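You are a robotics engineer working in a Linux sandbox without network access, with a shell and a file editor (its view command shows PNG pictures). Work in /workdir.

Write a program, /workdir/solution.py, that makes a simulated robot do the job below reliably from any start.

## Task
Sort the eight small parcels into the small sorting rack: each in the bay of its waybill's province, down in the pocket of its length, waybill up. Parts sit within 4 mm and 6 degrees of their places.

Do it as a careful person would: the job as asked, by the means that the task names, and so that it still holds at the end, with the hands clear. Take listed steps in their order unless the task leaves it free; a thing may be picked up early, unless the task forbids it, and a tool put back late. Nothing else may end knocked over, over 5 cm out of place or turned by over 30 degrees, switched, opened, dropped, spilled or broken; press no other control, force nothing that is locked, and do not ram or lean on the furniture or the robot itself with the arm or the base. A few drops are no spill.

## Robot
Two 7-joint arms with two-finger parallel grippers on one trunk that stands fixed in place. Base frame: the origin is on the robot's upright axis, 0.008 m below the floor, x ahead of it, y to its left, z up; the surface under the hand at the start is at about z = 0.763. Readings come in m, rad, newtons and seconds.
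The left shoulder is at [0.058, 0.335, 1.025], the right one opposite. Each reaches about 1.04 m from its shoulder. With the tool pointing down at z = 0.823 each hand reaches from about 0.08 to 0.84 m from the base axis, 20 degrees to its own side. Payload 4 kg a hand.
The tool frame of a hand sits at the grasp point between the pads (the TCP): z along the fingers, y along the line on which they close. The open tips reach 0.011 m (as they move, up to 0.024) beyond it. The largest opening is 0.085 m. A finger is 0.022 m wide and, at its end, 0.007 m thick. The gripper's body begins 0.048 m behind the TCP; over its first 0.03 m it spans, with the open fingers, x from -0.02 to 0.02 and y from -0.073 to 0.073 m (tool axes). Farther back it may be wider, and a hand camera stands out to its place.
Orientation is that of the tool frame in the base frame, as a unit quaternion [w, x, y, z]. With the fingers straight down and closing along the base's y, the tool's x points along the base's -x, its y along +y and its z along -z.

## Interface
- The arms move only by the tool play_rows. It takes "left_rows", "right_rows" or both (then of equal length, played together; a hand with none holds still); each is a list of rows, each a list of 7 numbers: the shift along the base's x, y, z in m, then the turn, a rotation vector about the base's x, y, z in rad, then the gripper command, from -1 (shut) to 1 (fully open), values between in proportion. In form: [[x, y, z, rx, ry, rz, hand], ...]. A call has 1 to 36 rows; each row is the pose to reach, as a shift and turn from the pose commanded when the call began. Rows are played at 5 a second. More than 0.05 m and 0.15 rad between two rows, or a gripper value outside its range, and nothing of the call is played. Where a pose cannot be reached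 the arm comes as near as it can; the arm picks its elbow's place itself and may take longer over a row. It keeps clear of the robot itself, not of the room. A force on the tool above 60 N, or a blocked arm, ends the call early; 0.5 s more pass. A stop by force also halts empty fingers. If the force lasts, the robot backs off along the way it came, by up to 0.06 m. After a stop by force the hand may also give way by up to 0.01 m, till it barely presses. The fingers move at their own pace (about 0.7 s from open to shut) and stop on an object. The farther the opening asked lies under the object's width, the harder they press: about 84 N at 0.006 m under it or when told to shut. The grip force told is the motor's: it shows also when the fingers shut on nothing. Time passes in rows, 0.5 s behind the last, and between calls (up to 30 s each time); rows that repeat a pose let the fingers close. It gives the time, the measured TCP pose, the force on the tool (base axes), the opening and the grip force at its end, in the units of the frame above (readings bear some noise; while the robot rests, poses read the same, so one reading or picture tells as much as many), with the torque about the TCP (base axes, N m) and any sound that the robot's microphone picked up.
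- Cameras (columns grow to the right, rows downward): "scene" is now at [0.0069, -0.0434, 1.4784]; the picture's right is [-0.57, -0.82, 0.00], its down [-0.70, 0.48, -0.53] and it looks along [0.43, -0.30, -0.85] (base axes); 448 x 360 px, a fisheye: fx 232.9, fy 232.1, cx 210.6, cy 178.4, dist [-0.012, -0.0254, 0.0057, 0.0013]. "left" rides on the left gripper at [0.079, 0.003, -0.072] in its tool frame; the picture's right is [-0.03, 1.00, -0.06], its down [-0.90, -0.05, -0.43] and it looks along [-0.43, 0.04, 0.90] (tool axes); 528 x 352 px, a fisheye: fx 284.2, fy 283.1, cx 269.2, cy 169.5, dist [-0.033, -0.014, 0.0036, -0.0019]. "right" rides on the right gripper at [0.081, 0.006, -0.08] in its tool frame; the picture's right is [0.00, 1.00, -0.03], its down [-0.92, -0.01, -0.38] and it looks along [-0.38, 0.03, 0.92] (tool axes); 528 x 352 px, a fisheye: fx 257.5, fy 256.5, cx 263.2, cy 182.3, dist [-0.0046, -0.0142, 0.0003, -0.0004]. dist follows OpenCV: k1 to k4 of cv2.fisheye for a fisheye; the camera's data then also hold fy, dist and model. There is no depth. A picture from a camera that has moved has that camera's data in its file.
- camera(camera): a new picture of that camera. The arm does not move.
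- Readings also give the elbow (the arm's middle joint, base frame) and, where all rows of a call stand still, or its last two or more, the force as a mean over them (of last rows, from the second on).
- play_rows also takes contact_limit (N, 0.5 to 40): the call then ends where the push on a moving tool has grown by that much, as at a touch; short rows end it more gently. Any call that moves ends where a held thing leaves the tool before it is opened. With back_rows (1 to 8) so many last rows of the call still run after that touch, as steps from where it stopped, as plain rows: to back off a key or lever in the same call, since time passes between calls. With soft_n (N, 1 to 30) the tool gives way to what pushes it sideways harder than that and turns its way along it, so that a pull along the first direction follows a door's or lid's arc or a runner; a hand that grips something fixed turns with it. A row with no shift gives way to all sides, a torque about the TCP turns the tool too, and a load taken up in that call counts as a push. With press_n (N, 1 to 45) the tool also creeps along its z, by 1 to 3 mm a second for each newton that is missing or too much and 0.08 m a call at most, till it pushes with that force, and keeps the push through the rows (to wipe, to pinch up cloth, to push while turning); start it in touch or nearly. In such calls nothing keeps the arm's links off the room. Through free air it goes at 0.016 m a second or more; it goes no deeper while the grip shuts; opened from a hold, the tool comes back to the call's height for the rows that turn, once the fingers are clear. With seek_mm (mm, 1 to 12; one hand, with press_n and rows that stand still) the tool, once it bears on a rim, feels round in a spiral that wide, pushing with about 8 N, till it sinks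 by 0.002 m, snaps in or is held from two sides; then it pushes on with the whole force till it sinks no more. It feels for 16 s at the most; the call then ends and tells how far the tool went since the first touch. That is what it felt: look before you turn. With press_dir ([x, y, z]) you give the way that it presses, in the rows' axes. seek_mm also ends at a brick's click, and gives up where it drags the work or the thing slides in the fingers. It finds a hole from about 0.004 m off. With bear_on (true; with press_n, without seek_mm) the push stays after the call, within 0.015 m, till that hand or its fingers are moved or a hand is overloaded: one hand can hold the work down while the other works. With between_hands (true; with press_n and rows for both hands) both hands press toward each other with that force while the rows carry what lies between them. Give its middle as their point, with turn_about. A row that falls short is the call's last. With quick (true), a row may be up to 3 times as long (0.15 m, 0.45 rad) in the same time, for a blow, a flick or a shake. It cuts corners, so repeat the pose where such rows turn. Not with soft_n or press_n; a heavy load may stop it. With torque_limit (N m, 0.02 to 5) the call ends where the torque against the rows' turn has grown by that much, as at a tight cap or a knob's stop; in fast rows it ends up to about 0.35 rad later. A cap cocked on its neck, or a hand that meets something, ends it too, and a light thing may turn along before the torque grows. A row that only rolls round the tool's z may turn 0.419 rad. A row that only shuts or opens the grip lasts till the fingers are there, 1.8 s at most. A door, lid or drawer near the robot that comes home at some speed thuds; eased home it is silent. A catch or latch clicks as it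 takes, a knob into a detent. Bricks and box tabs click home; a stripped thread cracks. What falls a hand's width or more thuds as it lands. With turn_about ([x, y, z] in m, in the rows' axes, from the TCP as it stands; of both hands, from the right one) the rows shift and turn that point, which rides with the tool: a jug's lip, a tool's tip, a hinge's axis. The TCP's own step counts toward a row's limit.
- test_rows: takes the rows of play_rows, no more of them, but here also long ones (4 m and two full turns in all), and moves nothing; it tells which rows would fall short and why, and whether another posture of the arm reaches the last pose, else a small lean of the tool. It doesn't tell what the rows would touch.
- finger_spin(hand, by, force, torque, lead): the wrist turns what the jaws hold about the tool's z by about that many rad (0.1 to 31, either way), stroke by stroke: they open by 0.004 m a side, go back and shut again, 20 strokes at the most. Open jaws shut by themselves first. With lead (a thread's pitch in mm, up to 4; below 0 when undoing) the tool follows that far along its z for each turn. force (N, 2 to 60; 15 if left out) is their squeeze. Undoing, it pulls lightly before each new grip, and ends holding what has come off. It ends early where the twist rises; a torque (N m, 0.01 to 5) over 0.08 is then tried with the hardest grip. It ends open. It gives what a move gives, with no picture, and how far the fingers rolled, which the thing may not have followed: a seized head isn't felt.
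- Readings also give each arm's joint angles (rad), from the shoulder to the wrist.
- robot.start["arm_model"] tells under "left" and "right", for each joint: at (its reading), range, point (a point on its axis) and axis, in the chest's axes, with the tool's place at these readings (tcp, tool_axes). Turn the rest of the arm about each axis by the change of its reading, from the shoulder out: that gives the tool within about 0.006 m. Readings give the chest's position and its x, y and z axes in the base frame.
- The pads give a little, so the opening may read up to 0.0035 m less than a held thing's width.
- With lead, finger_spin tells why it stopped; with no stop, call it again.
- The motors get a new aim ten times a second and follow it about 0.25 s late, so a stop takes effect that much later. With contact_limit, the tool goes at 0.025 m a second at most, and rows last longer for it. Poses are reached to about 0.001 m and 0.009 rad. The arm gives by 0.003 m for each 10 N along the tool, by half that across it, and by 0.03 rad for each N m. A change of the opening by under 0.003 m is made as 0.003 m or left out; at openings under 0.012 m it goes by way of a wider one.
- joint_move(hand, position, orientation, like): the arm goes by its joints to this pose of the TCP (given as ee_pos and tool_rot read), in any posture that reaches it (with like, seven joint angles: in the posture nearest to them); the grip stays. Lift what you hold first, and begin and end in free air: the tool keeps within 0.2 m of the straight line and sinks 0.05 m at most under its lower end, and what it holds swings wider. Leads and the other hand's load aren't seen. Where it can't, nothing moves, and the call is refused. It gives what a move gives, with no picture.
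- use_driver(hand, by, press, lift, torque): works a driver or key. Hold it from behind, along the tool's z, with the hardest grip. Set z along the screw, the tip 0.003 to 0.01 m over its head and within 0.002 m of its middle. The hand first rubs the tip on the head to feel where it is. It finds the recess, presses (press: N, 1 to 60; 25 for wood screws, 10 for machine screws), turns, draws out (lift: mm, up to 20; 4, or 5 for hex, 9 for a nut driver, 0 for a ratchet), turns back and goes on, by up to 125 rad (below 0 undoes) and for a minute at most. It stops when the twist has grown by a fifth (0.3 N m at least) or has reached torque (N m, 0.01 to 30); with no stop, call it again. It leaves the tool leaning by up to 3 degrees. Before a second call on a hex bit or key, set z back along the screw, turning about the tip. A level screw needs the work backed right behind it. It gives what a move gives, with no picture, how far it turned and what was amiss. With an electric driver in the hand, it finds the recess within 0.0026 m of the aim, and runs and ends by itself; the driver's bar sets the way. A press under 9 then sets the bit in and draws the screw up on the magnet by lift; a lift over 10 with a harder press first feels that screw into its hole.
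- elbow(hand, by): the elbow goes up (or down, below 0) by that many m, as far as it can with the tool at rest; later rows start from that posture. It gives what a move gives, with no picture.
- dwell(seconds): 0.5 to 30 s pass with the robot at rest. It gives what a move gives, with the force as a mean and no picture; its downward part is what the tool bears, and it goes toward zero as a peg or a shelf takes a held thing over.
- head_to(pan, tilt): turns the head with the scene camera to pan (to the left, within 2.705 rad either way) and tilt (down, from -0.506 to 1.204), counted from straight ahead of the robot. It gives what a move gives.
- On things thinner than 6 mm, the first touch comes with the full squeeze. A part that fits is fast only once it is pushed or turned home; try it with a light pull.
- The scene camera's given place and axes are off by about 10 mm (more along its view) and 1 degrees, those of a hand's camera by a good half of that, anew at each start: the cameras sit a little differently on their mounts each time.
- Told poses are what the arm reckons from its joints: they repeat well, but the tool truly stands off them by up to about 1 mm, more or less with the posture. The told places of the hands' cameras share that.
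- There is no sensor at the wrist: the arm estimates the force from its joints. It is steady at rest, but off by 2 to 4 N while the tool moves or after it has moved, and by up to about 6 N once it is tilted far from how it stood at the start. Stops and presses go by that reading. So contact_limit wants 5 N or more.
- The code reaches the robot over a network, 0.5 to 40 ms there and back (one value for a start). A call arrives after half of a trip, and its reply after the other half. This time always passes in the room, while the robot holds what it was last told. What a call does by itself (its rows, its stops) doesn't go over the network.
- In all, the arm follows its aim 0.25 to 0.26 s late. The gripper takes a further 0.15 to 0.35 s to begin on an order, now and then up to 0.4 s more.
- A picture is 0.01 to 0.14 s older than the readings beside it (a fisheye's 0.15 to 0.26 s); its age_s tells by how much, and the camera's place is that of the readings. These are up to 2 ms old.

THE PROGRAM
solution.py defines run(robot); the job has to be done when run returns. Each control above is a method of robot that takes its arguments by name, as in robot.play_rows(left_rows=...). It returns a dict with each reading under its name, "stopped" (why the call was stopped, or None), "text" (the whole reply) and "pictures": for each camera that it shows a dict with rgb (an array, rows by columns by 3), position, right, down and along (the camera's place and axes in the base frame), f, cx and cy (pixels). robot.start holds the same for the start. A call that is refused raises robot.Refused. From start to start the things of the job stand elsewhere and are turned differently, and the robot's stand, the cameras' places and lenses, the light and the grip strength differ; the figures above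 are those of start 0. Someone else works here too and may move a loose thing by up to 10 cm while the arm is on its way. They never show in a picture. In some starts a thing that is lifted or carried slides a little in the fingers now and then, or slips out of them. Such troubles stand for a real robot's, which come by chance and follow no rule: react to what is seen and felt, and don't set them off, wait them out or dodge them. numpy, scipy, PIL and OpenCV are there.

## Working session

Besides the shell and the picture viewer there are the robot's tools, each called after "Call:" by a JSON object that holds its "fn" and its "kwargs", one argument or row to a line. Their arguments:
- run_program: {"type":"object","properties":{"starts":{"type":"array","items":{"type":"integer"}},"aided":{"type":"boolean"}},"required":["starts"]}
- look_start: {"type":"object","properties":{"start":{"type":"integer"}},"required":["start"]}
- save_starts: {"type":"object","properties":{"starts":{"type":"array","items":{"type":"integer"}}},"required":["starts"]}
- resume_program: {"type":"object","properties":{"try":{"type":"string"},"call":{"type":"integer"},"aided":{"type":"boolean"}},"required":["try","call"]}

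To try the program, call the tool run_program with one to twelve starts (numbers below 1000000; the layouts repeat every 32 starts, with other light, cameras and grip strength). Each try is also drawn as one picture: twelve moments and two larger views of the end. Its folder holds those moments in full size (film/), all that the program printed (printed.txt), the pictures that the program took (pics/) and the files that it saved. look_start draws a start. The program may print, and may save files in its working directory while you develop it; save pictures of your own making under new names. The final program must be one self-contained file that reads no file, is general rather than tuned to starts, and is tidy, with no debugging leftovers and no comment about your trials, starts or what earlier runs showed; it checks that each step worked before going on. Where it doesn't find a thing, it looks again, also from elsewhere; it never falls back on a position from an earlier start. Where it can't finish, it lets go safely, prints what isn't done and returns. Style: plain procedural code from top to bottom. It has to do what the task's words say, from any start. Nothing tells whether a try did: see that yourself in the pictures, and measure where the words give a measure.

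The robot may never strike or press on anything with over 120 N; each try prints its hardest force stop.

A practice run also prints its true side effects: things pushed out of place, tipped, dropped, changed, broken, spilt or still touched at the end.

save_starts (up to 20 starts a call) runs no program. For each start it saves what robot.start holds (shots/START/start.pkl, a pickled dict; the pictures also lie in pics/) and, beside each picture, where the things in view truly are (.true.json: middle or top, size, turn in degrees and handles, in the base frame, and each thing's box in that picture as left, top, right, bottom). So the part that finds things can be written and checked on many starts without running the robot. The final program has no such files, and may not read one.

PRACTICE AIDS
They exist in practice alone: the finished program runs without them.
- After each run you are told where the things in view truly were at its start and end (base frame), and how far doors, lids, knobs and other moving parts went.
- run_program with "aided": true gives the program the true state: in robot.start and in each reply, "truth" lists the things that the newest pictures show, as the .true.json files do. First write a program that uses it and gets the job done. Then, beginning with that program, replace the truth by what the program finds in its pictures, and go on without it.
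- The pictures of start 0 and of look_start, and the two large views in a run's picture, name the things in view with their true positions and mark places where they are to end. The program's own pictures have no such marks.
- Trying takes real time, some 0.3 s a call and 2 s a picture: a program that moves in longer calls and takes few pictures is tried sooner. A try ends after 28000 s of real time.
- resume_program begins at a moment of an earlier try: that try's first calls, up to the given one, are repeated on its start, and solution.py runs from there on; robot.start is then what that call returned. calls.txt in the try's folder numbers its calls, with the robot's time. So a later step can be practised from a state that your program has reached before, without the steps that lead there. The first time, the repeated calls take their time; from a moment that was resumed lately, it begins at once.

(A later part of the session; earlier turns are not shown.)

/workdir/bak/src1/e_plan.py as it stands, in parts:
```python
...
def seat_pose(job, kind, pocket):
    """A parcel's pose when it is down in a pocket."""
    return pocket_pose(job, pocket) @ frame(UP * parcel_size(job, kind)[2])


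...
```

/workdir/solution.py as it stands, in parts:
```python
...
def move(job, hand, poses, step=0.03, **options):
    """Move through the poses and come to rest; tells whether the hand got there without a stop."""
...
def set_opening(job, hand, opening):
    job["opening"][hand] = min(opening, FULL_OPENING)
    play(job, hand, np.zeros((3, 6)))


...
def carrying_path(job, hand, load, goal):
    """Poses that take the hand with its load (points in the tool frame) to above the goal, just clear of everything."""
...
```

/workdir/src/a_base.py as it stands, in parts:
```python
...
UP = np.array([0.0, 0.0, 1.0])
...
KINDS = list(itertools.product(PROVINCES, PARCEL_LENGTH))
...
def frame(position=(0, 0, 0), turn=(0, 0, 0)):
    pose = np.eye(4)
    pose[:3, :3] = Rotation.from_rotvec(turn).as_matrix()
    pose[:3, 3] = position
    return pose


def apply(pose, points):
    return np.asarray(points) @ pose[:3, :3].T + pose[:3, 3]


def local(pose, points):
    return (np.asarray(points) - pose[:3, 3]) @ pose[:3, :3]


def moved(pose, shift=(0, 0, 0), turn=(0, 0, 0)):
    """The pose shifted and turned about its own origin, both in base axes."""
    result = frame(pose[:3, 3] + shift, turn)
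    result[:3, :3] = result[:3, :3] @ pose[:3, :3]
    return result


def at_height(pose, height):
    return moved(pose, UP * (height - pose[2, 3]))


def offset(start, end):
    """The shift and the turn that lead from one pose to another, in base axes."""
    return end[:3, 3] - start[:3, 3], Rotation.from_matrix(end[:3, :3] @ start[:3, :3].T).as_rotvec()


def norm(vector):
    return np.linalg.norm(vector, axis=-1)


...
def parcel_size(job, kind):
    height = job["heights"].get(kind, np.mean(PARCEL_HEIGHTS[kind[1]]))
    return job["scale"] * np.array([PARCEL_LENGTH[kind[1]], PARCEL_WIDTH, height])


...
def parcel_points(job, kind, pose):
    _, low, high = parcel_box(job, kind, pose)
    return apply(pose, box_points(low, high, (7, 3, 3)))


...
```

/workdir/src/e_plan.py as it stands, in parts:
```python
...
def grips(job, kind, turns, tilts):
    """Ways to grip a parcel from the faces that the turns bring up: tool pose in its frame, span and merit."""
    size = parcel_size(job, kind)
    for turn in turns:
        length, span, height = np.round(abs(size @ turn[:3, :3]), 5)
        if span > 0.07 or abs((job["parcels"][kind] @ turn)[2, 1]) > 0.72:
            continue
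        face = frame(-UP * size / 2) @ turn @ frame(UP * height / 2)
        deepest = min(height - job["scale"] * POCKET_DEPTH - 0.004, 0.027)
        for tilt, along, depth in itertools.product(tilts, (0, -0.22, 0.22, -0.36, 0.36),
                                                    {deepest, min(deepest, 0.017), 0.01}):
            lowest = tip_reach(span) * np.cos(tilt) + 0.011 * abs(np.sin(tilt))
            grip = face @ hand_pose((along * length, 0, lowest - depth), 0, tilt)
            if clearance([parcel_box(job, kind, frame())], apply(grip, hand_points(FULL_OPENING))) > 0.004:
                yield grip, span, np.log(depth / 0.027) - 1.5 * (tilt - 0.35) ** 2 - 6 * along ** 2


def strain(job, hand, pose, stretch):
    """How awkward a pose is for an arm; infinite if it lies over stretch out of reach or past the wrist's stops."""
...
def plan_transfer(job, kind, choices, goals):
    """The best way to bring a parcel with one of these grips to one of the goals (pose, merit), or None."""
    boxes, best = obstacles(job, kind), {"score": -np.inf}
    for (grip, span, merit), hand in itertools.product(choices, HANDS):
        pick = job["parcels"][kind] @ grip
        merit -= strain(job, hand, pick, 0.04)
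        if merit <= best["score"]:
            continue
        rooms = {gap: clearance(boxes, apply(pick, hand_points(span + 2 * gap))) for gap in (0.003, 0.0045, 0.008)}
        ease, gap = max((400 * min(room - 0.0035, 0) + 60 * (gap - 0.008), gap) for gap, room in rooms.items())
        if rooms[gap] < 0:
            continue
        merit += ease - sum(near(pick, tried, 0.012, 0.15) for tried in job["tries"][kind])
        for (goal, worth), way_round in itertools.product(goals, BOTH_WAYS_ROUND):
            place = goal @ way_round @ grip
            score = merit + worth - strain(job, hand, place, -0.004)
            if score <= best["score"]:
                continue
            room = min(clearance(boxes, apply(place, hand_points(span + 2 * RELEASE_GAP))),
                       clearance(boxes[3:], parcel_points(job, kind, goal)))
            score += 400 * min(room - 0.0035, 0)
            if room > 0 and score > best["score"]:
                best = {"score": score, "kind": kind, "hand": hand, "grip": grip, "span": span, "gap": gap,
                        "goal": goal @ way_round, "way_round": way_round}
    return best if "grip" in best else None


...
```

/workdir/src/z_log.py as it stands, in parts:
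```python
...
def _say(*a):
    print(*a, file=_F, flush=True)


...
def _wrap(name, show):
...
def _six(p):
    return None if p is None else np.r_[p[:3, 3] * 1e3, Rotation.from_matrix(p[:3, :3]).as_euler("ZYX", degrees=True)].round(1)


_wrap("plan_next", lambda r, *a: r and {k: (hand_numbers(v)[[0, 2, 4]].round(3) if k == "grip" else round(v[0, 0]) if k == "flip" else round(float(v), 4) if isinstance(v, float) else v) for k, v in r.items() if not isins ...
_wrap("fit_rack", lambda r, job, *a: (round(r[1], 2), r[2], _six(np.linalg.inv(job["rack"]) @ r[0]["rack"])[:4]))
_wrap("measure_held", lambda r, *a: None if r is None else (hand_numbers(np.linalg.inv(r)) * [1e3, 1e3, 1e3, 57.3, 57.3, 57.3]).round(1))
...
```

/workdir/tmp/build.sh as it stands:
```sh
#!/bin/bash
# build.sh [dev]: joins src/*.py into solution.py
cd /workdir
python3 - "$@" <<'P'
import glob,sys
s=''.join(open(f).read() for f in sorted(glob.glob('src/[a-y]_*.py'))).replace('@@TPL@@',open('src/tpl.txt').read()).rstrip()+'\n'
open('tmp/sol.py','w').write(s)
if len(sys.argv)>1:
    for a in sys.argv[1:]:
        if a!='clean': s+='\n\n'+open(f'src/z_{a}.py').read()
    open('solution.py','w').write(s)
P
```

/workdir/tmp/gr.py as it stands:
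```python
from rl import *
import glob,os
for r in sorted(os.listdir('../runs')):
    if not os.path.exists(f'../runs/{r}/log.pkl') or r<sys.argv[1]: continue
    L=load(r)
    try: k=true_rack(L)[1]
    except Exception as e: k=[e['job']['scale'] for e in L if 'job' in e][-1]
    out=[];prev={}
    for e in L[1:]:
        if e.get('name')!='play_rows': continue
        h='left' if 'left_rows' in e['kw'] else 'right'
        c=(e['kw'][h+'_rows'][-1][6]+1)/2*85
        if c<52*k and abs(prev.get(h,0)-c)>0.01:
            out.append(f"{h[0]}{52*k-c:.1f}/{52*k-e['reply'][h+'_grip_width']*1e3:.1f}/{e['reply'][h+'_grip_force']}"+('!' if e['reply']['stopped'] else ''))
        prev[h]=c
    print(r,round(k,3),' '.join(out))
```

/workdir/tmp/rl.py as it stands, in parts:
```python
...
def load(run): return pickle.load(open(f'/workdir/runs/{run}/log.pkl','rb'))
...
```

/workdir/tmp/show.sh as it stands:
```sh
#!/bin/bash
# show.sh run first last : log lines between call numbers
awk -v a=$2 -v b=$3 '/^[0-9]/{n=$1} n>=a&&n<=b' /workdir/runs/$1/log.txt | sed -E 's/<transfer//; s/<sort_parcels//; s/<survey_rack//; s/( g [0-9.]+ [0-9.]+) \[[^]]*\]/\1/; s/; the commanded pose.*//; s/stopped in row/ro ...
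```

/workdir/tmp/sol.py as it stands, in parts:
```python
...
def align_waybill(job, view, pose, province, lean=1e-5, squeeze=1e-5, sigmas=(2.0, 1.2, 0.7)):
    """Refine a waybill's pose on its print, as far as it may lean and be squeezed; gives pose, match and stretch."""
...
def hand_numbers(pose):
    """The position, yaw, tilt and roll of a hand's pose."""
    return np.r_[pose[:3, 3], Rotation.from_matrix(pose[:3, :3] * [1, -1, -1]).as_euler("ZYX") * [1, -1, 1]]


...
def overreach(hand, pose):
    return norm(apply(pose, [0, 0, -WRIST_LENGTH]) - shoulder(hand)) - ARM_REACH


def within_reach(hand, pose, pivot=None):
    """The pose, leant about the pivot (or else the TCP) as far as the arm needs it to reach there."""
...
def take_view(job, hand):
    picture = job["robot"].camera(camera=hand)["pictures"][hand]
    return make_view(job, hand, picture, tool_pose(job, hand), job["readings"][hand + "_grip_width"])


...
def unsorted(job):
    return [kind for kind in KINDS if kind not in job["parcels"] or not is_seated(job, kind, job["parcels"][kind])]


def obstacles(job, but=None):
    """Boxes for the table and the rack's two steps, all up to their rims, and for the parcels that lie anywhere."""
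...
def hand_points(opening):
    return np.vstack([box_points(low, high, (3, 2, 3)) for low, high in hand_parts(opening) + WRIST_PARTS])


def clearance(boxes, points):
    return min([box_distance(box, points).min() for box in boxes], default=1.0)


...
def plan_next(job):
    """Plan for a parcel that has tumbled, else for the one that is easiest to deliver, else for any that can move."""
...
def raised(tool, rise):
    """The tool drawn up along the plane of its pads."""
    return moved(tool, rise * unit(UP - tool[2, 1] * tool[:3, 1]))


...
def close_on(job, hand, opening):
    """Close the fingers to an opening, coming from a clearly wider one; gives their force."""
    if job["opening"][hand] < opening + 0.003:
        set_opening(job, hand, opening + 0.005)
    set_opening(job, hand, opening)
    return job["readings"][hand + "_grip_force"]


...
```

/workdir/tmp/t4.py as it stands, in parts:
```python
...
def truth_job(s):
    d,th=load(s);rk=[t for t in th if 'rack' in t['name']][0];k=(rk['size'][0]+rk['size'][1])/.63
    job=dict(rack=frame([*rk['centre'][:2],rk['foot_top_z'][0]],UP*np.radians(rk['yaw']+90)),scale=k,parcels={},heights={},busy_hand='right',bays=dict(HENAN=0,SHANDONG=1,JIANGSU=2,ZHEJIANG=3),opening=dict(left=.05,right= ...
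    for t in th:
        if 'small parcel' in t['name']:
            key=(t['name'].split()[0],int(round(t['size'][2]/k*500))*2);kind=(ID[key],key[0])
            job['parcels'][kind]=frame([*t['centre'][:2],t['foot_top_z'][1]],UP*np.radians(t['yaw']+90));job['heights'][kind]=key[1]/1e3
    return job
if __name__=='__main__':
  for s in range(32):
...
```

```bash
cd /workdir/tmp && python3 - <<'E'
s=open('t4.py').read()
i=s.index("if __name__")
s=s[:i]+'''def desc(job,p):
    pick=job['parcels'][p['kind']]@p['grip'];st=overreach(p['hand'],pick);g=hand_numbers(pick);q=hand_numbers(p['goal']@p['grip'])
    room=clearance(obstacles(job,p['kind']),apply(pick,hand_points(p['span']+2*p['gap'])))
    return ' %s%2d'%(p['hand'][0],g[4]*57.3)+('y%d'%(g[3]*57.3) if abs(g[3])>1.75 else '')+('' if p['to_pocket'] else '>%d,y%d'%(q[4]*57.3,q[3]*57.3))+('o%d'%(p['grip'][0,3]*1e3) if abs(p['grip'][0,3])>.001 else '')+('g%.0f'%(p['gap']*1e3) if p['gap']<.007 else '')+('r%.1f'%(room*1e3) if room<.003 else '')+('s%d'%(st*1e3) if st>0 else '')
def playout(job):
    o=''
    for n in range(12):
        p=plan_next(job)
        if not p: break
        o+=desc(job,p)
        job['parcels'][p['kind']]=p['goal'];job['busy_hand']=p['hand']
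    return o
if __name__=='__main__':
  for s in range(32):
    job=truth_job(s);t0=time.time()
    print(s,playout(job),len(unsorted(job)),round(time.time()-t0,1),flush=True)
'''
s=s.replace("    return job\n","    job['tries']={k:[] for k in KINDS};job['tray_places']=[p[:3,3] for p in job['parcels'].values()]\n    return job\n")
open('t4.py','w').write(s)
E
timeout 560 python3 t4.py
```

```text
0  r20 r20 r20 r20 r20 r28 l28 l20 0 1.5
1  r20 r20 r20 r20 l20 l20 l20 l20 0 1.0
2  r20 r20 r20 r20 l20 l20 l20 l20 0 1.0
3  r20 r20 r11 r28 l20 l20 l20 l20 0 1.2
4  r20 r20 r20 r20 l20 l20 l20 l20 0 1.1
5  r20 r20 r20 r20 l20 l20 l20 l20 0 1.0
6  r20 r20 r20 r20 l20 l20 l20 l20 0 1.0
7  r20 r20 r20 r20 l11g4 l20 l20 l28 0 1.5
8  r20 r20 r20 r20 l20 l20 l20 l20 0 1.2
9  r20 r20 r20 r20 l20 l20 l20 l20 0 1.0
10  r20s0 r20 r20 r28 r20 r20 r20 l20 0 1.4
11  r20 r20 r20 l20 l20 l20 l20 r20 0 0.9
12  r20 r20 r20 l20 l20 l20 l20 r20 0 1.0
13  r20 r20 r20 r20 l20 l20 l20 l20 0 0.9
14  r20 r20 r20 r20 l20 l20 l20 l20 0 1.1
15  r20 r20 l20 l20 l20 l28 r20g3r2.6 r20 0 2.0
16  r20 r20 r20 l20 l20 l20 l20 r20 0 1.2
17  r20 r11 r20 r20 l20 l20 l20 l28 0 1.0
18  r20 r20 r20 r20 r20 l20 l20 l35 0 1.7
19  r20 r20 r20 r20o-19 r20 r20 r20 l20 0 1.0
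20  r20 r20 r20 l20 l20 l20 l20 r35 0 1.1
21  r20 r20 r20 r11 l20 l20 l20 l20 0 1.1
22  r20 r20 l20 l20 l20 l20 r20 r28 0 1.1
23  r20 r20 r20 r20 r20 l20 l20 l28 0 1.1
24  r20 r20 r20 r11 r20 l20 l20 l20 0 1.0
25  r28 r20 r20 r20 l20 l20 l28 l20 0 1.1
26  r20 r20 r28 l20 l20 l20 l20 l35 0 1.4
27  r20 r20 r20 r20 l20 l20 l20 l20 0 1.0
28  r20 r20 r20 r20 l20 l20 l20o-44 l20 0 1.5
29  r20 r20 r20 r20 l20 l20 l20 l20y-101 0 0.9
30  r20 r20 r20 r20 r20 r20 l20 r20s35 0 1.5
31  r20 r20 r20 l20 l20 l20 l20 r28 0 1.2
```

```bash
cd /workdir && python3 - <<'E'
p='src/e_plan.py';s=open(p).read()
s=s.replace("- 6 * along ** 2","- 10 * along ** 2")
s=s.replace('''strain(job, hand, pick, 0.04)''','''strain(job, hand, pick, 0.06)''')
s=s.replace('''        rooms = {gap: clearance(boxes, apply(pick, hand_points(span + 2 * gap))) for gap in (0.003, 0.0045, 0.008)}
''','''        leant = within_reach(hand, pick)
        rooms = {gap: clearance(boxes, apply(leant, hand_points(span + 2 * gap))) for gap in (0.003, 0.0045, 0.008)}
''')
open(p,'w').write(s)
E
tmp/build.sh; cd tmp; cat > t5.py <<'E'
from t4 import *
rng=np.random.default_rng(1)
for s in range(24):
    job=truth_job(s);kinds=list(job['parcels']);rng.shuffle(kinds);kinds=[tuple(k) for k in kinds]
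    for k in kinds[1:1+rng.integers(0,7)]: job['parcels'][k]=seat_pose(job,k)
    k=kinds[0];a=job['parcels'].pop(k)[:3,3];b=seat_pose(job,k)[:3,3];mode=s%3
    while 1:
        c=a+(b-a)*rng.random()+rng.normal(0,.02,3)
        p=frame(c,UP*rng.uniform(0,6.3))@frame(turn=[(np.pi/2,0,0),(np.pi,0,0),(0,np.pi/2,0)][mode]);p=at_height(p,1.1)
        while clearance(obstacles(job)[1:],parcel_points(job,k,p))>.001 and parcel_points(job,k,p)[:,2].min()>job['rack'][2,3]+.0045: p=moved(p,-.001*UP)
        break
    job['parcels'][k]=p;t0=time.time()
    print(s,['side','down','end'][mode],round((parcel_points(job,k,p)[:,2].min()-job['rack'][2,3])*1e3),playout(job),'left',len(unsorted(job)),round(time.time()-t0,1),flush=True)
E
timeout 570 python3 t5.py
```

```text
0 side 107  r-45>44,y-1o41 r-39 l28 left 0 2.0
1 down 70  r-45>44,y-91o-49 r-39 r20 r20 r20 l20 l20 l20 l20 left 0 1.4
2 end 4  r-39y-134 r20 r20 r20 l20 l20 left 0 0.4
3 side 111  r68>-21,y-1o59 r-47 r20 l20 l20 l20 left 0 0.8
4 down 4  r44y-110>-45,y88o17 r-39 l20 l20 left 0 2.5
5 end 69  l-47y-126 l20 r20 r20 left 0 0.2
6 side 77  l-21>68,y-1 l-39 r20 r20 r20 r20 left 0 1.5
7 down 72  r44>-45,y-91 l-39 l11g4 l20 r20 r20 r20 r20 l28 left 0 1.7
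8 end 80  r-47y-110 r20 r20 r20 l20 l20 l20 l20 left 0 0.9
9 side 80  r20 r20 r-45>44,y-1o41 r-39g4 r20 l20 l20 l20 left 0 2.8
10 down 72  l-68>21,y-91o37 r-39g4 r20 r20 r28 r20 r20 r20 l20 left 0 1.7
11 end 73  l-47y-119 r20 left 0 0.1
12 side 70  r-45>44,y-1o-36r1.7 r-47o-17 r20 l20 l20 l20 r20 left 0 1.3
13 down 80  l68>-21,y88o-57 l-39 l20 left 0 1.9
14 end 44  r-47y106 r20 r20 l20 l20 left 0 0.3
15 side 4  r-21>68,y-1 r-47o-26 r20 left 0 1.9
16 down 70  l68>-21,y88o-50 l-47 l20 r20 r20 left 0 0.8
17 end 4  r21>21,y88o-50 r-47 r11 r20 l20 left 0 1.2
18 side 76  r20 r20 r-45y126>44,y-1o-55 r-47 r20 l20 l20 l35 left 0 3.1
19 down 76  r68>-21,y-91o54 r-47 r20 r20g3 r20 r20 l20 left 0 1.2
20 end 55  l-47y-142 l20 l20 r20 r20 r35 left 0 0.5
21 side 28  l-45y-139>44,y-1o51r2.3 l-39 l20 l20 l20 r20 r20 r20 r11 left 0 1.4
22 down 74  l68y-101>-21,y88o-38 l-47o-18 l20 l20 l20 r20 r20 r28 left 0 1.6
23 end 55  l-47y-117 r20 r20 r20 left 0 0.2
```

```bash
cd /workdir && python3 - <<'E'
p='src/z_log.py';s=open(p).read()
import re
i=s.index('_wrap("plan_next"');j=s.index('_wrap("fit_rack"')
s=s[:i]+'''_D = np.array([1e3, 1e3, 1e3, 57.3, 57.3, 57.3])
_wrap("plan_next", lambda r, job: r and (r["kind"], r["hand"], r["to_pocket"], round(float(r["score"]), 2), "gap", r["gap"], "grip", (r["grip"][:3, 3] * 1e3).round(), "parcel", _six(job["parcels"][r["kind"]]).round(), "pick", (hand_numbers(job["parcels"][r["kind"]] @ r["grip"]) * _D)[3:].round(), "place", (hand_numbers(r["goal"] @ r["grip"]) * _D)[3:].round()))
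_wrap("fit_carton", lambda r, *a: (_six(r[0]), r[1]))
_wrap("locate_tumbled", lambda r, *a: _six(r))
_wrap("grip_parcel", lambda r, job, *a: (r, job["firm"]))
'''+s[j:]
s=re.sub(r'        shut = .*\n.*\n','',s)
open(p,'w').write(s)
E
cat > src/z_drop.py <<'E'
_carry, _dropped = carry, set()
_rng = None


def carry(job, plan, goal):
    global _rng
    if _rng is None:
        _rng = np.random.default_rng(int(job["robot"].start["pictures"]["left"]["f"] * 100))
    hand, kind = plan["hand"], plan["kind"]
    first = kind not in _dropped
    _dropped.add(kind)
    if not first or _rng.random() > 0.55:
        return _carry(job, plan, goal)
    path = carrying_path(job, hand, parcel_points(job, kind, plan["held"]), goal @ np.linalg.inv(plan["held"]))
    path = path[:1 + int(_rng.random() * len(path) * 0.8)]
    roll = _rng.choice([0, 0, 0, 0.7, -0.7])
    if roll:
        path.append(moved(path[-1], 0.02 * UP) @ frame(turn=(roll, 0, 0)))
    move(job, hand, path)
    opening = job["opening"][hand]
    _say("    DROP", kind, roll)
    set_opening(job, hand, opening + 0.02)
    set_opening(job, hand, opening)
    return False
E
tmp/build.sh log && cp solution.py tmp/log_sol.py
```

```text
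(no output)
```

Call:
{"fn": "run_program", "kwargs": {
  "starts": [2,17,30,28],
  "aided": true
}}

```text
start 2: the program ran to its end; ended at 479 s after 249 calls; force stops 0; side effects: none; picture: runs/023_start2/film.png
truly, at the start (base frame, m): long small parcel middle [0.587, 0.345, 0.775], turned 58.0 degrees; short small parcel middle [0.541, 0.266, 0.778], turned -152.0 degrees; short small parcel middle [0.767, -0.376, 0.776], turned 61.0 degrees; long small parcel middle [0.744, -0.289, 0.773], turned -86.0 degrees; short small parcel middle [0.74, 0.318, 0.779], turned -145.0 degrees; long small parcel middle [0.59, -0.402, 0.774], turned -69.0 degrees; long small parcel middle [0.732, 0.215, 0.776], turned -95.0 degrees; short small parcel middle [0.573, -0.311, 0.777], turned -91.0 degrees; small sorting rack middle [0.611, -0.04, 0.788], turned -90.0 degrees; grey post tray middle [0.649, 0.289, 0.757], turned -101.0 degrees; green post tray middle [0.671, -0.341, 0.757], turned -84.0 degrees
truly, at the end (base frame, m): long small parcel middle [0.7, -0.082, 0.829], turned 89.0 degrees; short small parcel middle [0.531, 0.002, 0.788], turned -90.0 degrees; short small parcel middle [0.687, 0.002, 0.83], turned 90.0 degrees; long small parcel middle [0.545, -0.08, 0.783], turned -90.0 degrees; short small parcel middle [0.53, -0.161, 0.789], turned -90.0 degrees; long small parcel middle [0.702, 0.081, 0.828], turned -91.0 degrees; long small parcel middle [0.546, 0.081, 0.786], turned -90.0 degrees; short small parcel middle [0.686, -0.161, 0.831], turned -91.0 degrees; grey post tray middle [0.649, 0.289, 0.757], turned -101.0 degrees; green post tray middle [0.671, -0.342, 0.757], turned -84.0 degrees
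All eight parcels are in their pockets.

start 17: the program ran to its end; ended at 440 s after 244 calls; force stops 0; side effects: none; picture: runs/023_start17/film.png
truly, at the start (base frame, m): long small parcel middle [0.702, 0.177, 0.767], turned 97.0 degrees; short small parcel middle [0.699, 0.271, 0.77], turned 137.0 degrees; short small parcel middle [0.564, 0.159, 0.768], turned -96.0 degrees; long small parcel middle [0.584, -0.426, 0.765], turned -100.0 degrees; short small parcel middle [0.698, -0.437, 0.771], turned -116.0 degrees; long small parcel middle [0.567, 0.248, 0.766], turned 100.0 degrees; long small parcel middle [0.724, -0.364, 0.768], turned 50.0 degrees; short small parcel middle [0.568, -0.334, 0.769], turned -106.0 degrees; grey post tray middle [0.648, 0.211, 0.752], turned -83.0 degrees; green post tray middle [0.643, -0.399, 0.752], turned -96.0 degrees; small sorting rack middle [0.669, -0.094, 0.779], turned -93.0 degrees
truly, at the end (base frame, m): long small parcel middle [0.749, -0.136, 0.818], turned 87.0 degrees; short small parcel middle [0.597, -0.052, 0.779], turned 87.0 degrees; short small parcel middle [0.74, -0.059, 0.819], turned -93.0 degrees; long small parcel middle [0.606, -0.129, 0.775], turned -93.0 degrees; short small parcel middle [0.589, -0.201, 0.78], turned -92.0 degrees; long small parcel middle [0.758, 0.013, 0.817], turned 87.0 degrees; long small parcel middle [0.613, 0.02, 0.778], turned 87.0 degrees; short small parcel middle [0.732, -0.208, 0.82], turned -93.0 degrees; green post tray middle [0.643, -0.399, 0.752], turned -96.0 degrees; grey post tray middle [0.648, 0.211, 0.752], turned -83.0 degrees
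All eight parcels are in their pockets.

start 30: the program ran to its end; ended at 926 s after 426 calls; force stops 0; side effects: small zhejiang short broken; picture: runs/023_start30/film.png
truly, at the start (base frame, m): long small parcel middle [0.676, -0.527, 0.784], turned -70.0 degrees; short small parcel middle [0.552, -0.553, 0.787], turned -79.0 degrees; short small parcel middle [0.673, -0.43, 0.785], turned -83.0 degrees; long small parcel middle [0.576, 0.133, 0.782], turned 94.0 degrees; short small parcel middle [0.717, 0.131, 0.788], turned 100.0 degrees; long small parcel middle [0.537, -0.457, 0.783], turned -104.0 degrees; long small parcel middle [0.716, 0.237, 0.785], turned -82.0 degrees; short small parcel middle [0.575, 0.235, 0.786], turned 57.0 degrees; green post tray middle [0.64, 0.189, 0.766], turned -84.0 degrees; small sorting rack middle [0.616, -0.138, 0.798], turned -93.0 degrees; grey post tray middle [0.599, -0.497, 0.766], turned -83.0 degrees
truly, at the end (base frame, m): long small parcel middle [0.707, -0.187, 0.842], turned -93.0 degrees; short small parcel middle [0.533, -0.089, 0.798], turned -93.0 degrees; short small parcel middle [0.698, -0.098, 0.843], turned -93.0 degrees; long small parcel middle [0.545, -0.179, 0.793], turned 87.0 degrees; short small parcel middle [0.523, -0.26, 0.799], turned 87.0 degrees; long small parcel middle [0.719, -0.016, 0.841], turned -94.0 degrees; long small parcel middle [0.554, -0.007, 0.796], turned -93.0 degrees; short small parcel middle [0.579, 0.254, 0.786], turned 56.0 degrees; grey post tray middle [0.599, -0.497, 0.766], turned -83.0 degrees; green post tray middle [0.64, 0.209, 0.766], turned -86.0 degrees
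Not sorted: short parcel for ZHEJIANG

start 28: the program ran to its end; ended at 417 s after 225 calls; force stops 0; side effects: none; picture: runs/023_start28/film.png
truly, at the start (base frame, m): long small parcel middle [0.782, 0.348, 0.771], turned -106.0 degrees; short small parcel middle [0.789, 0.273, 0.774], turned -107.0 degrees; short small parcel middle [0.667, -0.322, 0.772], turned -52.0 degrees; long small parcel middle [0.525, -0.311, 0.769], turned -81.0 degrees; short small parcel middle [0.648, 0.374, 0.776], turned 79.0 degrees; long small parcel middle [0.638, 0.272, 0.77], turned -104.0 degrees; long small parcel middle [0.677, -0.425, 0.772], turned -102.0 degrees; short small parcel middle [0.525, -0.402, 0.773], turned -103.0 degrees; grey post tray middle [0.608, -0.374, 0.753], turned -85.0 degrees; small sorting rack middle [0.62, -0.044, 0.786], turned -94.0 degrees
truly, at the end (base frame, m): long small parcel middle [0.712, -0.097, 0.829], turned -95.0 degrees; short small parcel middle [0.538, 0.006, 0.786], turned -95.0 degrees; short small parcel middle [0.702, -0.006, 0.83], turned -94.0 degrees; long small parcel middle [0.548, -0.082, 0.78], turned -94.0 degrees; short small parcel middle [0.525, -0.164, 0.787], turned 86.0 degrees; long small parcel middle [0.725, 0.075, 0.828], turned -95.0 degrees; long small parcel middle [0.561, 0.087, 0.784], turned -95.0 degrees; short small parcel middle [0.689, -0.176, 0.831], turned -95.0 degrees; grey post tray middle [0.608, -0.374, 0.753], turned -85.0 degrees; green post tray middle [0.707, 0.327, 0.753], turned -92.0 degrees
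All eight parcels are in their pockets.
```

```bash
cd /workdir && (cd tmp; python3 gr.py 023 | cut -c1-1000); grep -E "plan_next" runs/023_start30/log.txt | sed -E "s/array//g; s/'//g; s/  +/ /g" | cut -c1-200 | tail -16; n=$(awk '/^[0-9]/{n=$1} /plan_next \(\(.ZHEJIANG., .short/{print n; exit}' runs/023_start30/log.txt); tmp/show.sh 023_start30 $n $((n+22))
```

```text
023_start17 0.933 r0.6/0.0/0.7 r0.9/0.6/1.9 r1.1/0.6/1.3 r1.4/0.9/2.8 r0.6/0.6/1.5 r0.9/0.0/1.6 r1.1/0.6/2.6 r1.4/0.6/1.4 r1.6/0.9/3.0 r0.6/0.0/0.2 r0.9/0.6/1.7 r1.1/0.0/1.0 r1.4/0.6/2.4 r1.6/0.9/3.9 r0.6/0.0/0.0 r0.9/0.6/1.5 r1.1/0.0/0.3 r1.4/0.6/2.6 r1.6/0.9/4.6 l0.6/0.0/0.2 l0.9/0.6/2.0 l1.1/0.6/1.6 l1.4/0.9/2.8 l0.6/0.0/0.2 l0.9/0.6/1.9 l1.1/0.0/1.6 l1.4/0.6/3.0 l0.6/0.0/0.1 l0.9/0.6/2.1 l1.1/0.0/0.8 l1.4/0.6/2.9 l0.6/0.6/1.7 l0.9/0.0/0.9 l1.1/0.6/2.6 l1.4/0.6/1.5 l1.6/0.9/3.4
023_start2 1.01 r0.6/-0.1/0.6 r0.9/-0.1/0.1 r1.1/1.0/2.2 r1.4/0.7/1.5 r1.6/1.0/3.5 r0.6/-0.1/0.5 r0.9/1.0/1.9 r1.1/0.7/0.9 r1.4/1.0/3.8 r0.6/-0.1/0.4 r0.9/1.0/3.1 r0.6/0.7/1.5 r0.9/0.7/1.5 r1.1/-0.1/0.6 r1.4/1.0/3.0 l0.6/-0.1/0.1 l0.9/1.0/2.2 l1.1/0.7/2.0 l1.4/1.0/4.1 l0.6/-0.1/0.0 l0.9/1.0/2.6 l1.1/0.7/1.8 l1.4/1.0/3.7 l0.6/-0.1/1.0 l0.9/1.0/2.3 l1.1/0.7/1.3 l1.4/1.0/3.2 l0.6/-0.1/0.7 l0.9/0.7/2.7 l1.1/0.7/1.6 l1.4/1.0/3.8
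023_start28 1.065 r0.4/0.2/0.4 r0.6/0.2/0.2 r0.9/0.2/2.2 r1.1/0.2/2.5 r1.4/0.2/2.2 r1.6/0.2/2.1 r4.4/0.5/11.4 r3.6/0.5/8.1 r3.6/0.5/7.9 r3.6/0.5/10.1 l3.6/0.5/9.7 l3.6/0.5/8.3 l3.6/0.5/7.9 l3.6/0.5/9.7 l3.6/0.5/9.4 l3.6/0.5/8.0
023_start30 1.067 r0.4/0.2/0.9 r0.7/0.2/0.5 r0.9/0.8/1.7 r1.2/0.8/1.1 r1.4/1.1/2.9 r0.4/-0.1/0.2 r0.7/-0.1/0.6 r0.9/0.8/1.4 r1.2/0.8/1.3 r1.4/1.1/2.5 r1.7/2.2/6.6 r0.4/0.2/0.1 r0.7/0.2/0.5 r0.9/0.8/1.9 r1.2/0.8/1.2 r1.4/1.1/2.6 r1.7/1.9/8.2 r0.4/-0.1/0.3 r0.7/0.8/1.8 r0.9/0.2/1.3 r1.2/1.1/2.0 r1.4/0.8/1.6 r1.7/1.1/3.0 r0.4/-0.1/0.1 r0.7/-0.1/0.0 r0.9/0.8/2.4 r1.2/0.2/1.6 r1.4/0.8/2.8 r0.4/-0.1/0.5 r0.7/0.2/2.8 l0.4/-0.1/0.9 l0.7/-0.1/0.2 l0.9/0.2/2.7 l1.2/-0.1/2.6 l1.4/0.8/2.4 l1.7/1.1/3.3 r0.4/-0.1/8.8 r0.4/-0.1/0.9 r0.7/-0.1/0.1 r0.9/0.8/2.4 r1.2/0.2/1.4 r1.4/0.8/3.2 l0.4/0.2/0.0 l0.7/0.2/0.1 l0.9/1.1/0.2 l1.2/1.1/0.2 l1.4/1.1/0.1 l1.7/1.1/0.2 r0.4/0.2/1.2 r0.7/-0.1/1.1 r0.9/0.8/2.0 r1.2/0.2/1.6 r1.4/0.8/3.0 r0.4/-0.1/9.3 r0.4/0.2/0.0! r0.7/0.2/0.0 r0.9/1.1/0.2 r1.2/1.1/0.2 r1.4/1.1/0.1 r1.7/1.1/0.1
 plan_next ((SHANDONG, long), right, True, -0.33, gap, 0.008, grip, ([0., 0., 2.]), parcel, ([ 524., -260., 826., 177., 0., -0.]), pick, ([-3., 11., 0.]), place, ([-4., 11., 0.]))
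 plan_next ((ZHEJIANG, short), left, True, -1.94, gap, 0.008, grip, ([20., -0., -5.]), parcel, ([576., 246., 811., 146., -0., 0.]), pick, ([-34., 43., -0.]), place, ([-4., 43., -0.]))
 plan_next ((SHANDONG, long), right, True, -0.3, gap, 0.008, grip, ([0., 0., 2.]), parcel, ([ 573., 74., 805., -177., -0., 18.]), pick, ([ 9., 19., -19.]), place, ([-4., 20., 0.]))
 plan_next ((ZHEJIANG, short), right, True, -2.04, gap, 0.008, grip, ([ 0., 0., -5.]), parcel, ([575., 252., 810., 146., -0., -0.]), pick, ([-34., 20., 0.]), place, ([-3., 20., 0.]))
 plan_next ((ZHEJIANG, short), left, True, -2.09, gap, 0.008, grip, ([ 0., 0., -6.]), parcel, ([576., 253., 809., 147., -2., 1.]), pick, ([-32., 48., -2.]), place, ([-3., 50., -0.]))
 plan_next ((ZHEJIANG, short), right, True, -1.26, gap, 0.008, grip, ([ 0., 0., -5.]), parcel, ([576., 253., 811., 146., -0., -7.]), pick, ([-35., 11., 7.]), place, ([-3., 11., 0.]))
 plan_next ((ZHEJIANG, short), left, True, -2.43, gap, 0.008, grip, ([-20., 0., -6.]), parcel, ([576., 253., 808., 147., -2., 1.]), pick, ([-32., 48., -2.]), place, ([-3., 50., -0.]))
 plan_next ((ZHEJIANG, short), right, True, -1.19, gap, 0.008, grip, ([ 0., 0., -4.]), parcel, ([576., 253., 810., 146., -2., -8.]), pick, ([-38., 26., 9.]), place, ([-3., 29., -0.]))
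 plan_next ((ZHEJIANG, short), left, True, -2.46, gap, 0.008, grip, ([20., -0., 5.]), parcel, ([576., 253., 810., 147., -2., 3.]), pick, ([-30., 40., -4.]), place, ([-3., 43., -0.]))
 plan_next ((ZHEJIANG, short), right, True, -1.41, gap, 0.008, grip, ([ 0., 0., -5.]), parcel, ([576., 253., 810., 146., -0., -8.]), pick, ([-39., 35., 9.]), place, ([-3., 36., -0.]))
 plan_next ((ZHEJIANG, short), left, True, -2.91, gap, 0.008, grip, ([33., -0., -5.]), parcel, ([577., 253., 811., 147., -2., 4.]), pick, ([-30., 41., -5.]), place, ([-3., 43., -0.]))
 plan_next ((ZHEJIANG, short), right, True, -1.66, gap, 0.008, grip, ([ 0., 0., -7.]), parcel, ([576., 253., 810., 147., 1., -6.]), pick, ([-33., 1., 6.]), place, ([-3., -0., -0.]))
 plan_next ((ZHEJIANG, short), left, True, -2.21, gap, 0.008, grip, ([20., -0., 5.]), parcel, ([572., 261., 795., 149., -12., 7.]), pick, ([-26., 31., -8.]), place, ([-3., 43., -0.]))
 plan_next None
 plan_next None
 plan_next None
239 PIC left transfer 609 78
 note_parcels [JIAs, HENs, ZHEl, HENl]
 plan_next ((ZHEJIANG, short), right, True, -1.6, gap, 0.008, grip, ([0., 0., -5.]), parcel, ([576., 235., 812., 146., -0., 0.]), pick, ([-34., 20., -0.]), place, ([-4., 20., 0.]))
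240 472.4 l move<travel<park<make_room<reach_for [419.1 484.4 1079.9] [0.2 17.1 -0.4] F [-0.5, -0.3, -0.1] g 0.0632 0.0 
241 478.2 r move<travel<reach_for [564.4 177.7 948.4] [-30.8 20.1 1.3] F [0.2, -0.3, 0.1] g 0.0724 0.0 
242 480.1 r move<travel<reach_for [576.1 235. 876.5] [-34.1 20.6 9.7] F [0.1, -2.1, 0.3] g 0.0724 0.1 
243 PIC right reach_for 620 78
 note_parcels [ZHEs, SHAl]
244 483.9 r move<reach_for [574.7 245.3 845.1] [-34.5 20.5 9.7] F [0.7, -1.7, 2.2] g 0.0724 0.1 
245 PIC right reach_for 625 80
 note_parcels [ZHEs, SHAl]
246 487.8 r move<reach_for [574.7 245. 807.5] [-34.1 20.3 8.5] F [0.7, -0.9, 0.6] g 0.0724 0.1 
247 PIC right reach_for 630 81
 note_parcels [ZHEs]
248 490.4 r set_opening<close_on<grip_parcel [574.4 245.3 808.6] [-34.1 20.3 8.5] F [-0.2, -0.8, 1.3] g 0.0556 8.8 
 grip_parcel (True, np.False_)
249 496.2 r move<carry [662.3 -156.8 932.1] [-10.4 20. 8.7] F [-0.3, -2.6, -4.4] g 0.0556 8.4 
250 498.5 r move<carry [687.4 -271.3 903.2] [-3.2 20.4 8.2] F [1.4, -0.8, -2.1] g 0.0556 8.4 
251 PIC right lower_into_pocket 645 82
 measure_held [0.8 0.7 -3.9 -179.7 19. 8. ]
252 504.4 r move<carry<set_down [596. 148.5 891.1] [-28.4 20.3 8.4] F [2.3, -1.1, -1.2] g 0.0556 8.0 
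253 506.3 r move<carry<set_down [575. 245.3 882.1] [-34.4 20.6 10.9] F [1.3, -2.8, -1.1] g 0.0556 8.5 
254 510.2 r move<set_down [574.8 245.7 808.6] [-33.9 20.1 8.4] F [2.1, -0.7, 1.9] g 0.0556 8.3 
255 512.6 r set_opening<let_go [574.6 245.7 808.7] [-33.9 20. 8.5] F [1.0, -1.2, -0.4] g 0.0652 0.0 
256 514.3 r move<let_go [571.5 239.8 854.7] [-33.9 20. 8.5] F [1.1, -0.9, -1.2] g 0.0652 0.1 
257 PIC right transfer 666 82
 note_parcels [SHAl, ZHEs]
 plan_next ((SHANDONG, long), right, True, -1.02, gap, 0.008, grip, ([0., 0., 12.]), parcel, ([573., 74., 808., -176., 0., 39.]), pick, ([17., 16., -41.]), place, ([-4., 20., 0.]))
258 519.9 r move<travel<reach_for [568.6 125.1 872.1] [19.9 18.6 -38.9] F [0.7, 1.3, -0.2] g 0.0724 0.1 
259 PIC right reach_for 672 82
 note_parcels [JIAs, HENs, JIAl, ZHEl, SHAs, SHAl]
260 523.9 r move<reach_for [570.5 105.4 847.9] [17.6 15.9 -40.5] F [3.7, 1.7, 1.1] g 0.0724 0.1 
261 PIC right reach_for 677 84
 note_parcels [JIAs, HENs, JIAl, SHAs, SHAl]
```

```bash
cd /workdir && cat > tmp/pl.sh <<'E'
#!/bin/bash
# pl.sh run: plans, stops, drops, searches
awk '/^[0-9]/{n=$1} /plan_next|DROP|locate_tumbled|fit_carton|REFUSED|plan_drag/{print n, $0} /STOP/{s=$0; sub(/.*STOP/,"",s); print n, "  STOP", $4, s} /grip_parcel \(F/{print n,$0}' /workdir/runs/$1/log.txt | sed -E "s/array//g; s/'//g; s/[(),]//g; s/  +/ /g; s/\[ /[/g; s/([0-9])\.([] ])/\1\2/g; s/plan_next //; s/ gap 0.008//; s/ True//; s/; the commanded.*//; s/stopped in row//; s/(left|right) hand://; s/the force on the tool changed by as much as was asked/contact/; s/-0([] ])/0\1/g; s/np.float64//; s/(JIA|ZHE|HEN|SHA)[A-Z]+ (s|l)[a-z]+/\1\2/" | cut -c1-170
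E
chmod +x tmp/pl.sh; tmp/pl.sh 023_start30 | head -16; tmp/pl.sh 023_start28
```

```text
42 JIAs right -0.0 grip [0 0 -5] parcel [672 -430 811 7 0 0] pick [7 20 0] place [-3 20 0]
68 HENs right -0.01 grip [0 0 -5] parcel [552 -553 815 11 0 0] pick [11 20 0] place [-3 20 0]
96 SHAs right -0.13 grip [0 0 -5] parcel [717 131 815 -171 0 0] pick [9 20 0] place [-4 20 0]
124 JIAl right -0.26 grip [0 0 1] parcel [537 -456 805 -15 0 0] pick [-15 20 0] place [-3 20 0]
152 ZHEl right -0.26 grip [0 0 1] parcel [676 -527 808 20 0 0] pick [20 20 0] place [-4 20 0]
177 SHAl right -0.4 grip [0 0 1] parcel [576 134 802 -176 0 0] pick [4 20 0] place [-3 20 0]
196 SHAl right -0.3 grip [0 0 2] parcel [524 -260 826 177 0 0] pick [-3 20 0] place [-3 20 0]
208 fit_carton [383.8 -253.6 785.8 -93.4 -0.7 89.8] 0.25962182906128944
208 locate_tumbled None
208 HENl left -0.26 grip [0 0 1] parcel [716 236 809 8 0 0] pick [8 20 0] place [-3 20 0]
239 ZHEs right -1.6 grip [0 0 -5] parcel [576 235 812 146 0 0] pick [-34 20 0] place [-4 20 0]
257 SHAl right -1.02 grip [0 0 12] parcel [573 74 808 -176 0 39] pick [17 16 -41] place [-4 20 0]
282 SHAl right -0.33 grip [0 0 2] parcel [524 -260 826 177 0 0] pick [-3 11 0] place [-4 11 0]
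294 fit_carton [383.8 -252.8 784.8 -93.5 0.4 -90.1] 0.2430010249926652
294 locate_tumbled None
294 ZHEs left -1.94 grip [20 0 -5] parcel [576 246 811 146 0 0] pick [-34 43 0] place [-4 43 0]
42 ZHEs right -0.0 grip [0 0 -5] parcel [525 -402 799 -13 0 0] pick [-13 20 0] place [-5 20 0]
72 JIAs right -0.01 grip [0 0 -5] parcel [667 -322 798 38 0 0] pick [38 20 0] place [-4 20 0]
89 SHAl right -0.26 grip [0 0 1] parcel [525 -311 790 9 0 0] pick [9 20 0] place [-4 20 0]
106 HENl right -0.27 grip [0 0 1] parcel [677 -426 798 -12 0 0] pick [-12 20 0] place [-5 20 0]
124 JIAl left -0.26 grip [0 0 1] parcel [639 271 793 -14 0 0] pick [-14 20 0] place [-5 20 0]
142 SHAs left -0.28 grip [0 0 -5] parcel [649 374 805 169 0 0] pick [-11 20 0] place [-5 20 0]
160 HENs left -1.1 gap 0.0045 grip [0 0 5] parcel [790 272 802 -17 0 0] pick [-17 11 0] place [-5 11 0]
168 STOP move<carry<transfer<sort_parcels  4  the held thing left the tool
173 HENs left -1.3 gap 0.003 grip [0 0 12] parcel [790 273 802 -18 0 0] pick [-18 20 0] place [-5 20 0]
181 STOP move<carry<transfer<sort_parcels  4  the held thing left the tool
186 ZHEl left -1.56 grip [-44 0 1] parcel [783 348 796 -16 0 0] pick [-16 20 0] place [-5 20 0]
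204 HENs left -0.0 grip [0 0 -5] parcel [794 279 802 -18 0 0] pick [-18 20 0] place [-5 20 0]
222 None
```

```bash
cd /workdir && tmp/show.sh 023_start30 178 208 | grep -v "plan_next" | cut -c1-150;  tmp/show.sh 023_start28 165 172 | cut -c1-150; tmp/show.sh 023_start28 178 181 | cut -c1-150
```

```text
178 324.8 r move<travel<reach_for [576. 133.9 872.8] [3.8 20.1 0.3] F [0.3, -1.9, -0.4] g 0.0716 0.1 
179 PIC right reach_for 416 38
 note_parcels [ZHEs, SHAl, HENs]
180 328.2 r move<reach_for [577. 132.1 843.6] [4.1 20.3 -0.3] F [1.6, -1.8, -0.4] g 0.0716 0.1 
181 PIC right reach_for 421 39
 note_parcels [ZHEs, HENs, SHAl]
182 332.1 r move<reach_for [576.9 133. 804.7] [4. 19.8 -0.1] F [-0.5, -0.2, 0.8] g 0.0716 0.0 
183 PIC right reach_for 426 41
 note_parcels [ZHEs, SHAl]
184 334.7 r set_opening<close_on<grip_parcel [576.7 133. 804.9] [4. 19.8 -0.1] F [-0.6, -0.7, 1.2] g 0.0556 0.5 
185 336.2 r set_opening<close_on<grip_parcel [576.7 132.9 804.9] [4. 19.8 -0.1] F [-0.7, -0.5, 0.9] g 0.0596 0.1 
186 337.7 r set_opening<close_on<grip_parcel [576.7 133. 804.9] [4. 19.8 -0.2] F [-0.5, 0.0, 0.9] g 0.0553 2.8 
 grip_parcel (True, np.False_)
187 342.7 r move<carry [541.1 -178.1 899.5] [-3.3 20. 0.2] F [-1.0, 0.6, 0.0] g 0.0544 0.1 
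188 344.2 r set_opening<let_go [541.2 -178. 899. ] [-3.3 20. 0.2] F [-0.4, 0.6, -0.2] g 0.0635 0.0 
189 345.9 r move<let_go [541.7 -178.1 949.2] [-3.3 20.1 0.1] F [1.7, -1.4, 1.1] g 0.0635 0.1 
190 PIC right transfer 442 42
 note_parcels [HENs, SHAs]
191 347.6 r move<travel<look_at<search_around [498.7 -186.1 1000.9] [-0.2 23. -0.1] F [0.2, -2.2, 0.1] g 0.0851 0.0 
192 PIC right look_at<search_around 445 42
 note_parcels [HENl, ZHEs, HENs, SHAs]
193 355.9 r move<travel<look_at<search_around [553.8 -104.6 991.1] [86. -11.7 0.2] F [-1.6, -0.8, 1.1] g 0.0851 0.1 
194 PIC right look_at<search_around 455 45
 note_parcels [JIAs, HENs, SHAs, JIAl, ZHEl]
195 363.6 r move<travel<look_at<search_around [605.6 -186.5 995.1] [-0. -8.6 -0.2] F [0.4, -0.8, 0.0] g 0.0851 0.1 
196 PIC right look_at<search_around 465 49
 note_parcels [HENs, SHAl]
197 370.5 r move<travel<reach_for [523.3 -260.3 897.9] [-3.3 19.9 0.1] F [1.0, -1.7, 0.2] g 0.0724 0.1 
198 PIC right reach_for 476 53
 note_parcels [HENs, SHAs]
199 373.4 r move<travel<look_at<search_around<reach_for [482.1 -267.5 1000.9] [0.1 23.1 -0. ] F [0.3, -2.2, 1.9] g 0.0851 0.1 
200 PIC right look_at<search_around<reach_for 480 54
 note_parcels [HENs, SHAs]
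201 382.5 r move<travel<look_at<search_around<reach_for [536.7 -186. 991.4] [85.9 -11.3 0.2] F [-0.2, -1.7, 0.8] g 0.0851 0.2 
202 PIC right look_at<search_around<reach_for 493 58
 note_parcels [JIAs, ZHEl, SHAs]
203 390.3 r move<travel<look_at<search_around<reach_for [588.2 -267.7 994.9] [-0. -8.9 -0.3] F [2.2, -1.5, 0.3] g 0.0851 0.0 
204 PIC right look_at<search_around<reach_for 502 61
 note_parcels [HENs, SHAs]
205 398.7 r move<travel<look_at<search_around<reach_for [521.6 -335.1 990.9] [-85.9 -11. 0.3] F [-1.2, -1.2, 1.2] g 0.0851 0.1 
206 PIC right look_at<search_around<reach_for 513 65
 note_parcels [HENs, ZHEl, SHAs]
207 410.2 r move<travel<look_at<search_around<reach_for [408.1 -279.4 954.2] [-16.2 44. -0.2] F [1.8, 0.6, 0.8] g 0.0851 0.1 
208 PIC right look_at<search_around<reach_for 525 67
 note_parcels [JIAs, HENs, JIAl, SHAs]
 fit_carton (([383.8, -253.6, 785.8, -93.4, -0.7, 89.8]), np.float64(0.25962182906128944))
 locate_tumbled None
165 316.9 l move<reach_for [789.3 272.5 805.9] [-17.4 11.6 0. ] F [0.8, 0.6, 2.0] g 0.0648 0.0 
166 PIC left reach_for 425 45
 note_parcels [HENs]
167 319.5 l set_opening<close_on<grip_parcel [789.4 271.9 806.6] [-17.5 11.4 0.1] F [0.8, 2.0, 1.9] g 0.0549 7.9 
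 grip_parcel (True, np.True_)
168 320.9 l move<carry [779.6 273.4 880.4] [-17.3 11.3 -0. ] F [0.5, 1.9, 0.8] g 0.0519 0.0 STOP row 4: the held thing left the tool
169 322.2 l set_opening<let_go [779.6 273.5 880.5] [-17.3 11.3 -0. ] F [0.5, 2.0, 0.8] g 0.0612 0.1 
170 323.9 l move<let_go [779.2 273.5 930.7] [-17.3 11.4 0.1] F [0.5, 2.0, 0.9] g 0.0612 0.0 
171 PIC left transfer 433 45
 note_parcels [ZHEl, JIAl]
172 326.2 l move<travel<look_at<search_around [712.6 274.5 985.7] [-0.1 22.8 -0.2] F [-0.2, 2.7, 0.4] g 0.0852 0.1 
178 337.9 l move<reach_for [789.4 273.4 814.2] [-17.8 20.1 -0. ] F [1.0, 0.9, 2.6] g 0.0621 0.1 
179 PIC left reach_for 453 50
 note_parcels [HENs]
180 340.1 l set_opening<close_on<grip_parcel [789.4 273.2 814.7] [-17.7 20.1 -0.1] F [2.3, 1.4, 4.0] g 0.0549 9.7 
 grip_parcel (True, np.True_)
181 341.5 l move<carry [780.2 274.8 888.7] [-17.9 20.4 0.1] F [-0.9, 1.4, 0.5] g 0.0519 0.0 STOP row 4: the held thing left the tool
```

```bash
cd /workdir && cat > src/z_lift.py <<'E'
def run(robot):
    import pickle
    name, n = open("/workdir/tmp/resume.txt").read().split()
    L = pickle.load(open(f"/workdir/runs/{name}/log.pkl", "rb"))
    e = L[int(n)]
    job = dict(e["job"], robot=robot, readings=dict(e["last"]))
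    hand = e["kw"]["camera"]
    del L
    view = take_view(job, hand)
    kind = min(job["parcels"], key=lambda k: norm(offset(job["parcels"][k], view["tool"])[0]))
    pose, width, tool = job["parcels"][kind], parcel_size(job, kind)[1], view["tool"]
    before = align_waybill(job, view, pose, kind[0], squeeze=0.1)[2]

    def state():
        v = take_view(job, hand)
        p, m, after = align_waybill(job, v, moved(pose, offset(tool, v["tool"])[0] * 0.5), kind[0], squeeze=0.1)
        return "%.1f/%.1f n%.2f y%.1f z%.1f" % (1e3 * (width - job["readings"][hand + "_grip_width"]), job["readings"][hand + "_grip_force"], (before - after) * width * 1e3, *(1e3 * local(pose, p[:3, 3])[1:]))
    for lift in (0, 1):
        for s in (0.6, 0.85, 1.1, 1.35, 1.6):
            close_on(job, hand, width - s / 1e3)
            out = state()
            if lift:
                move(job, hand, [raised(tool, 0.005)])
                out += " | " + state()
                move(job, hand, [tool])
                out += " | " + state()
            print(s, out)
E
tmp/build.sh lift; echo "023_start30 183" > tmp/resume.txt
```

```text
(no output)
```

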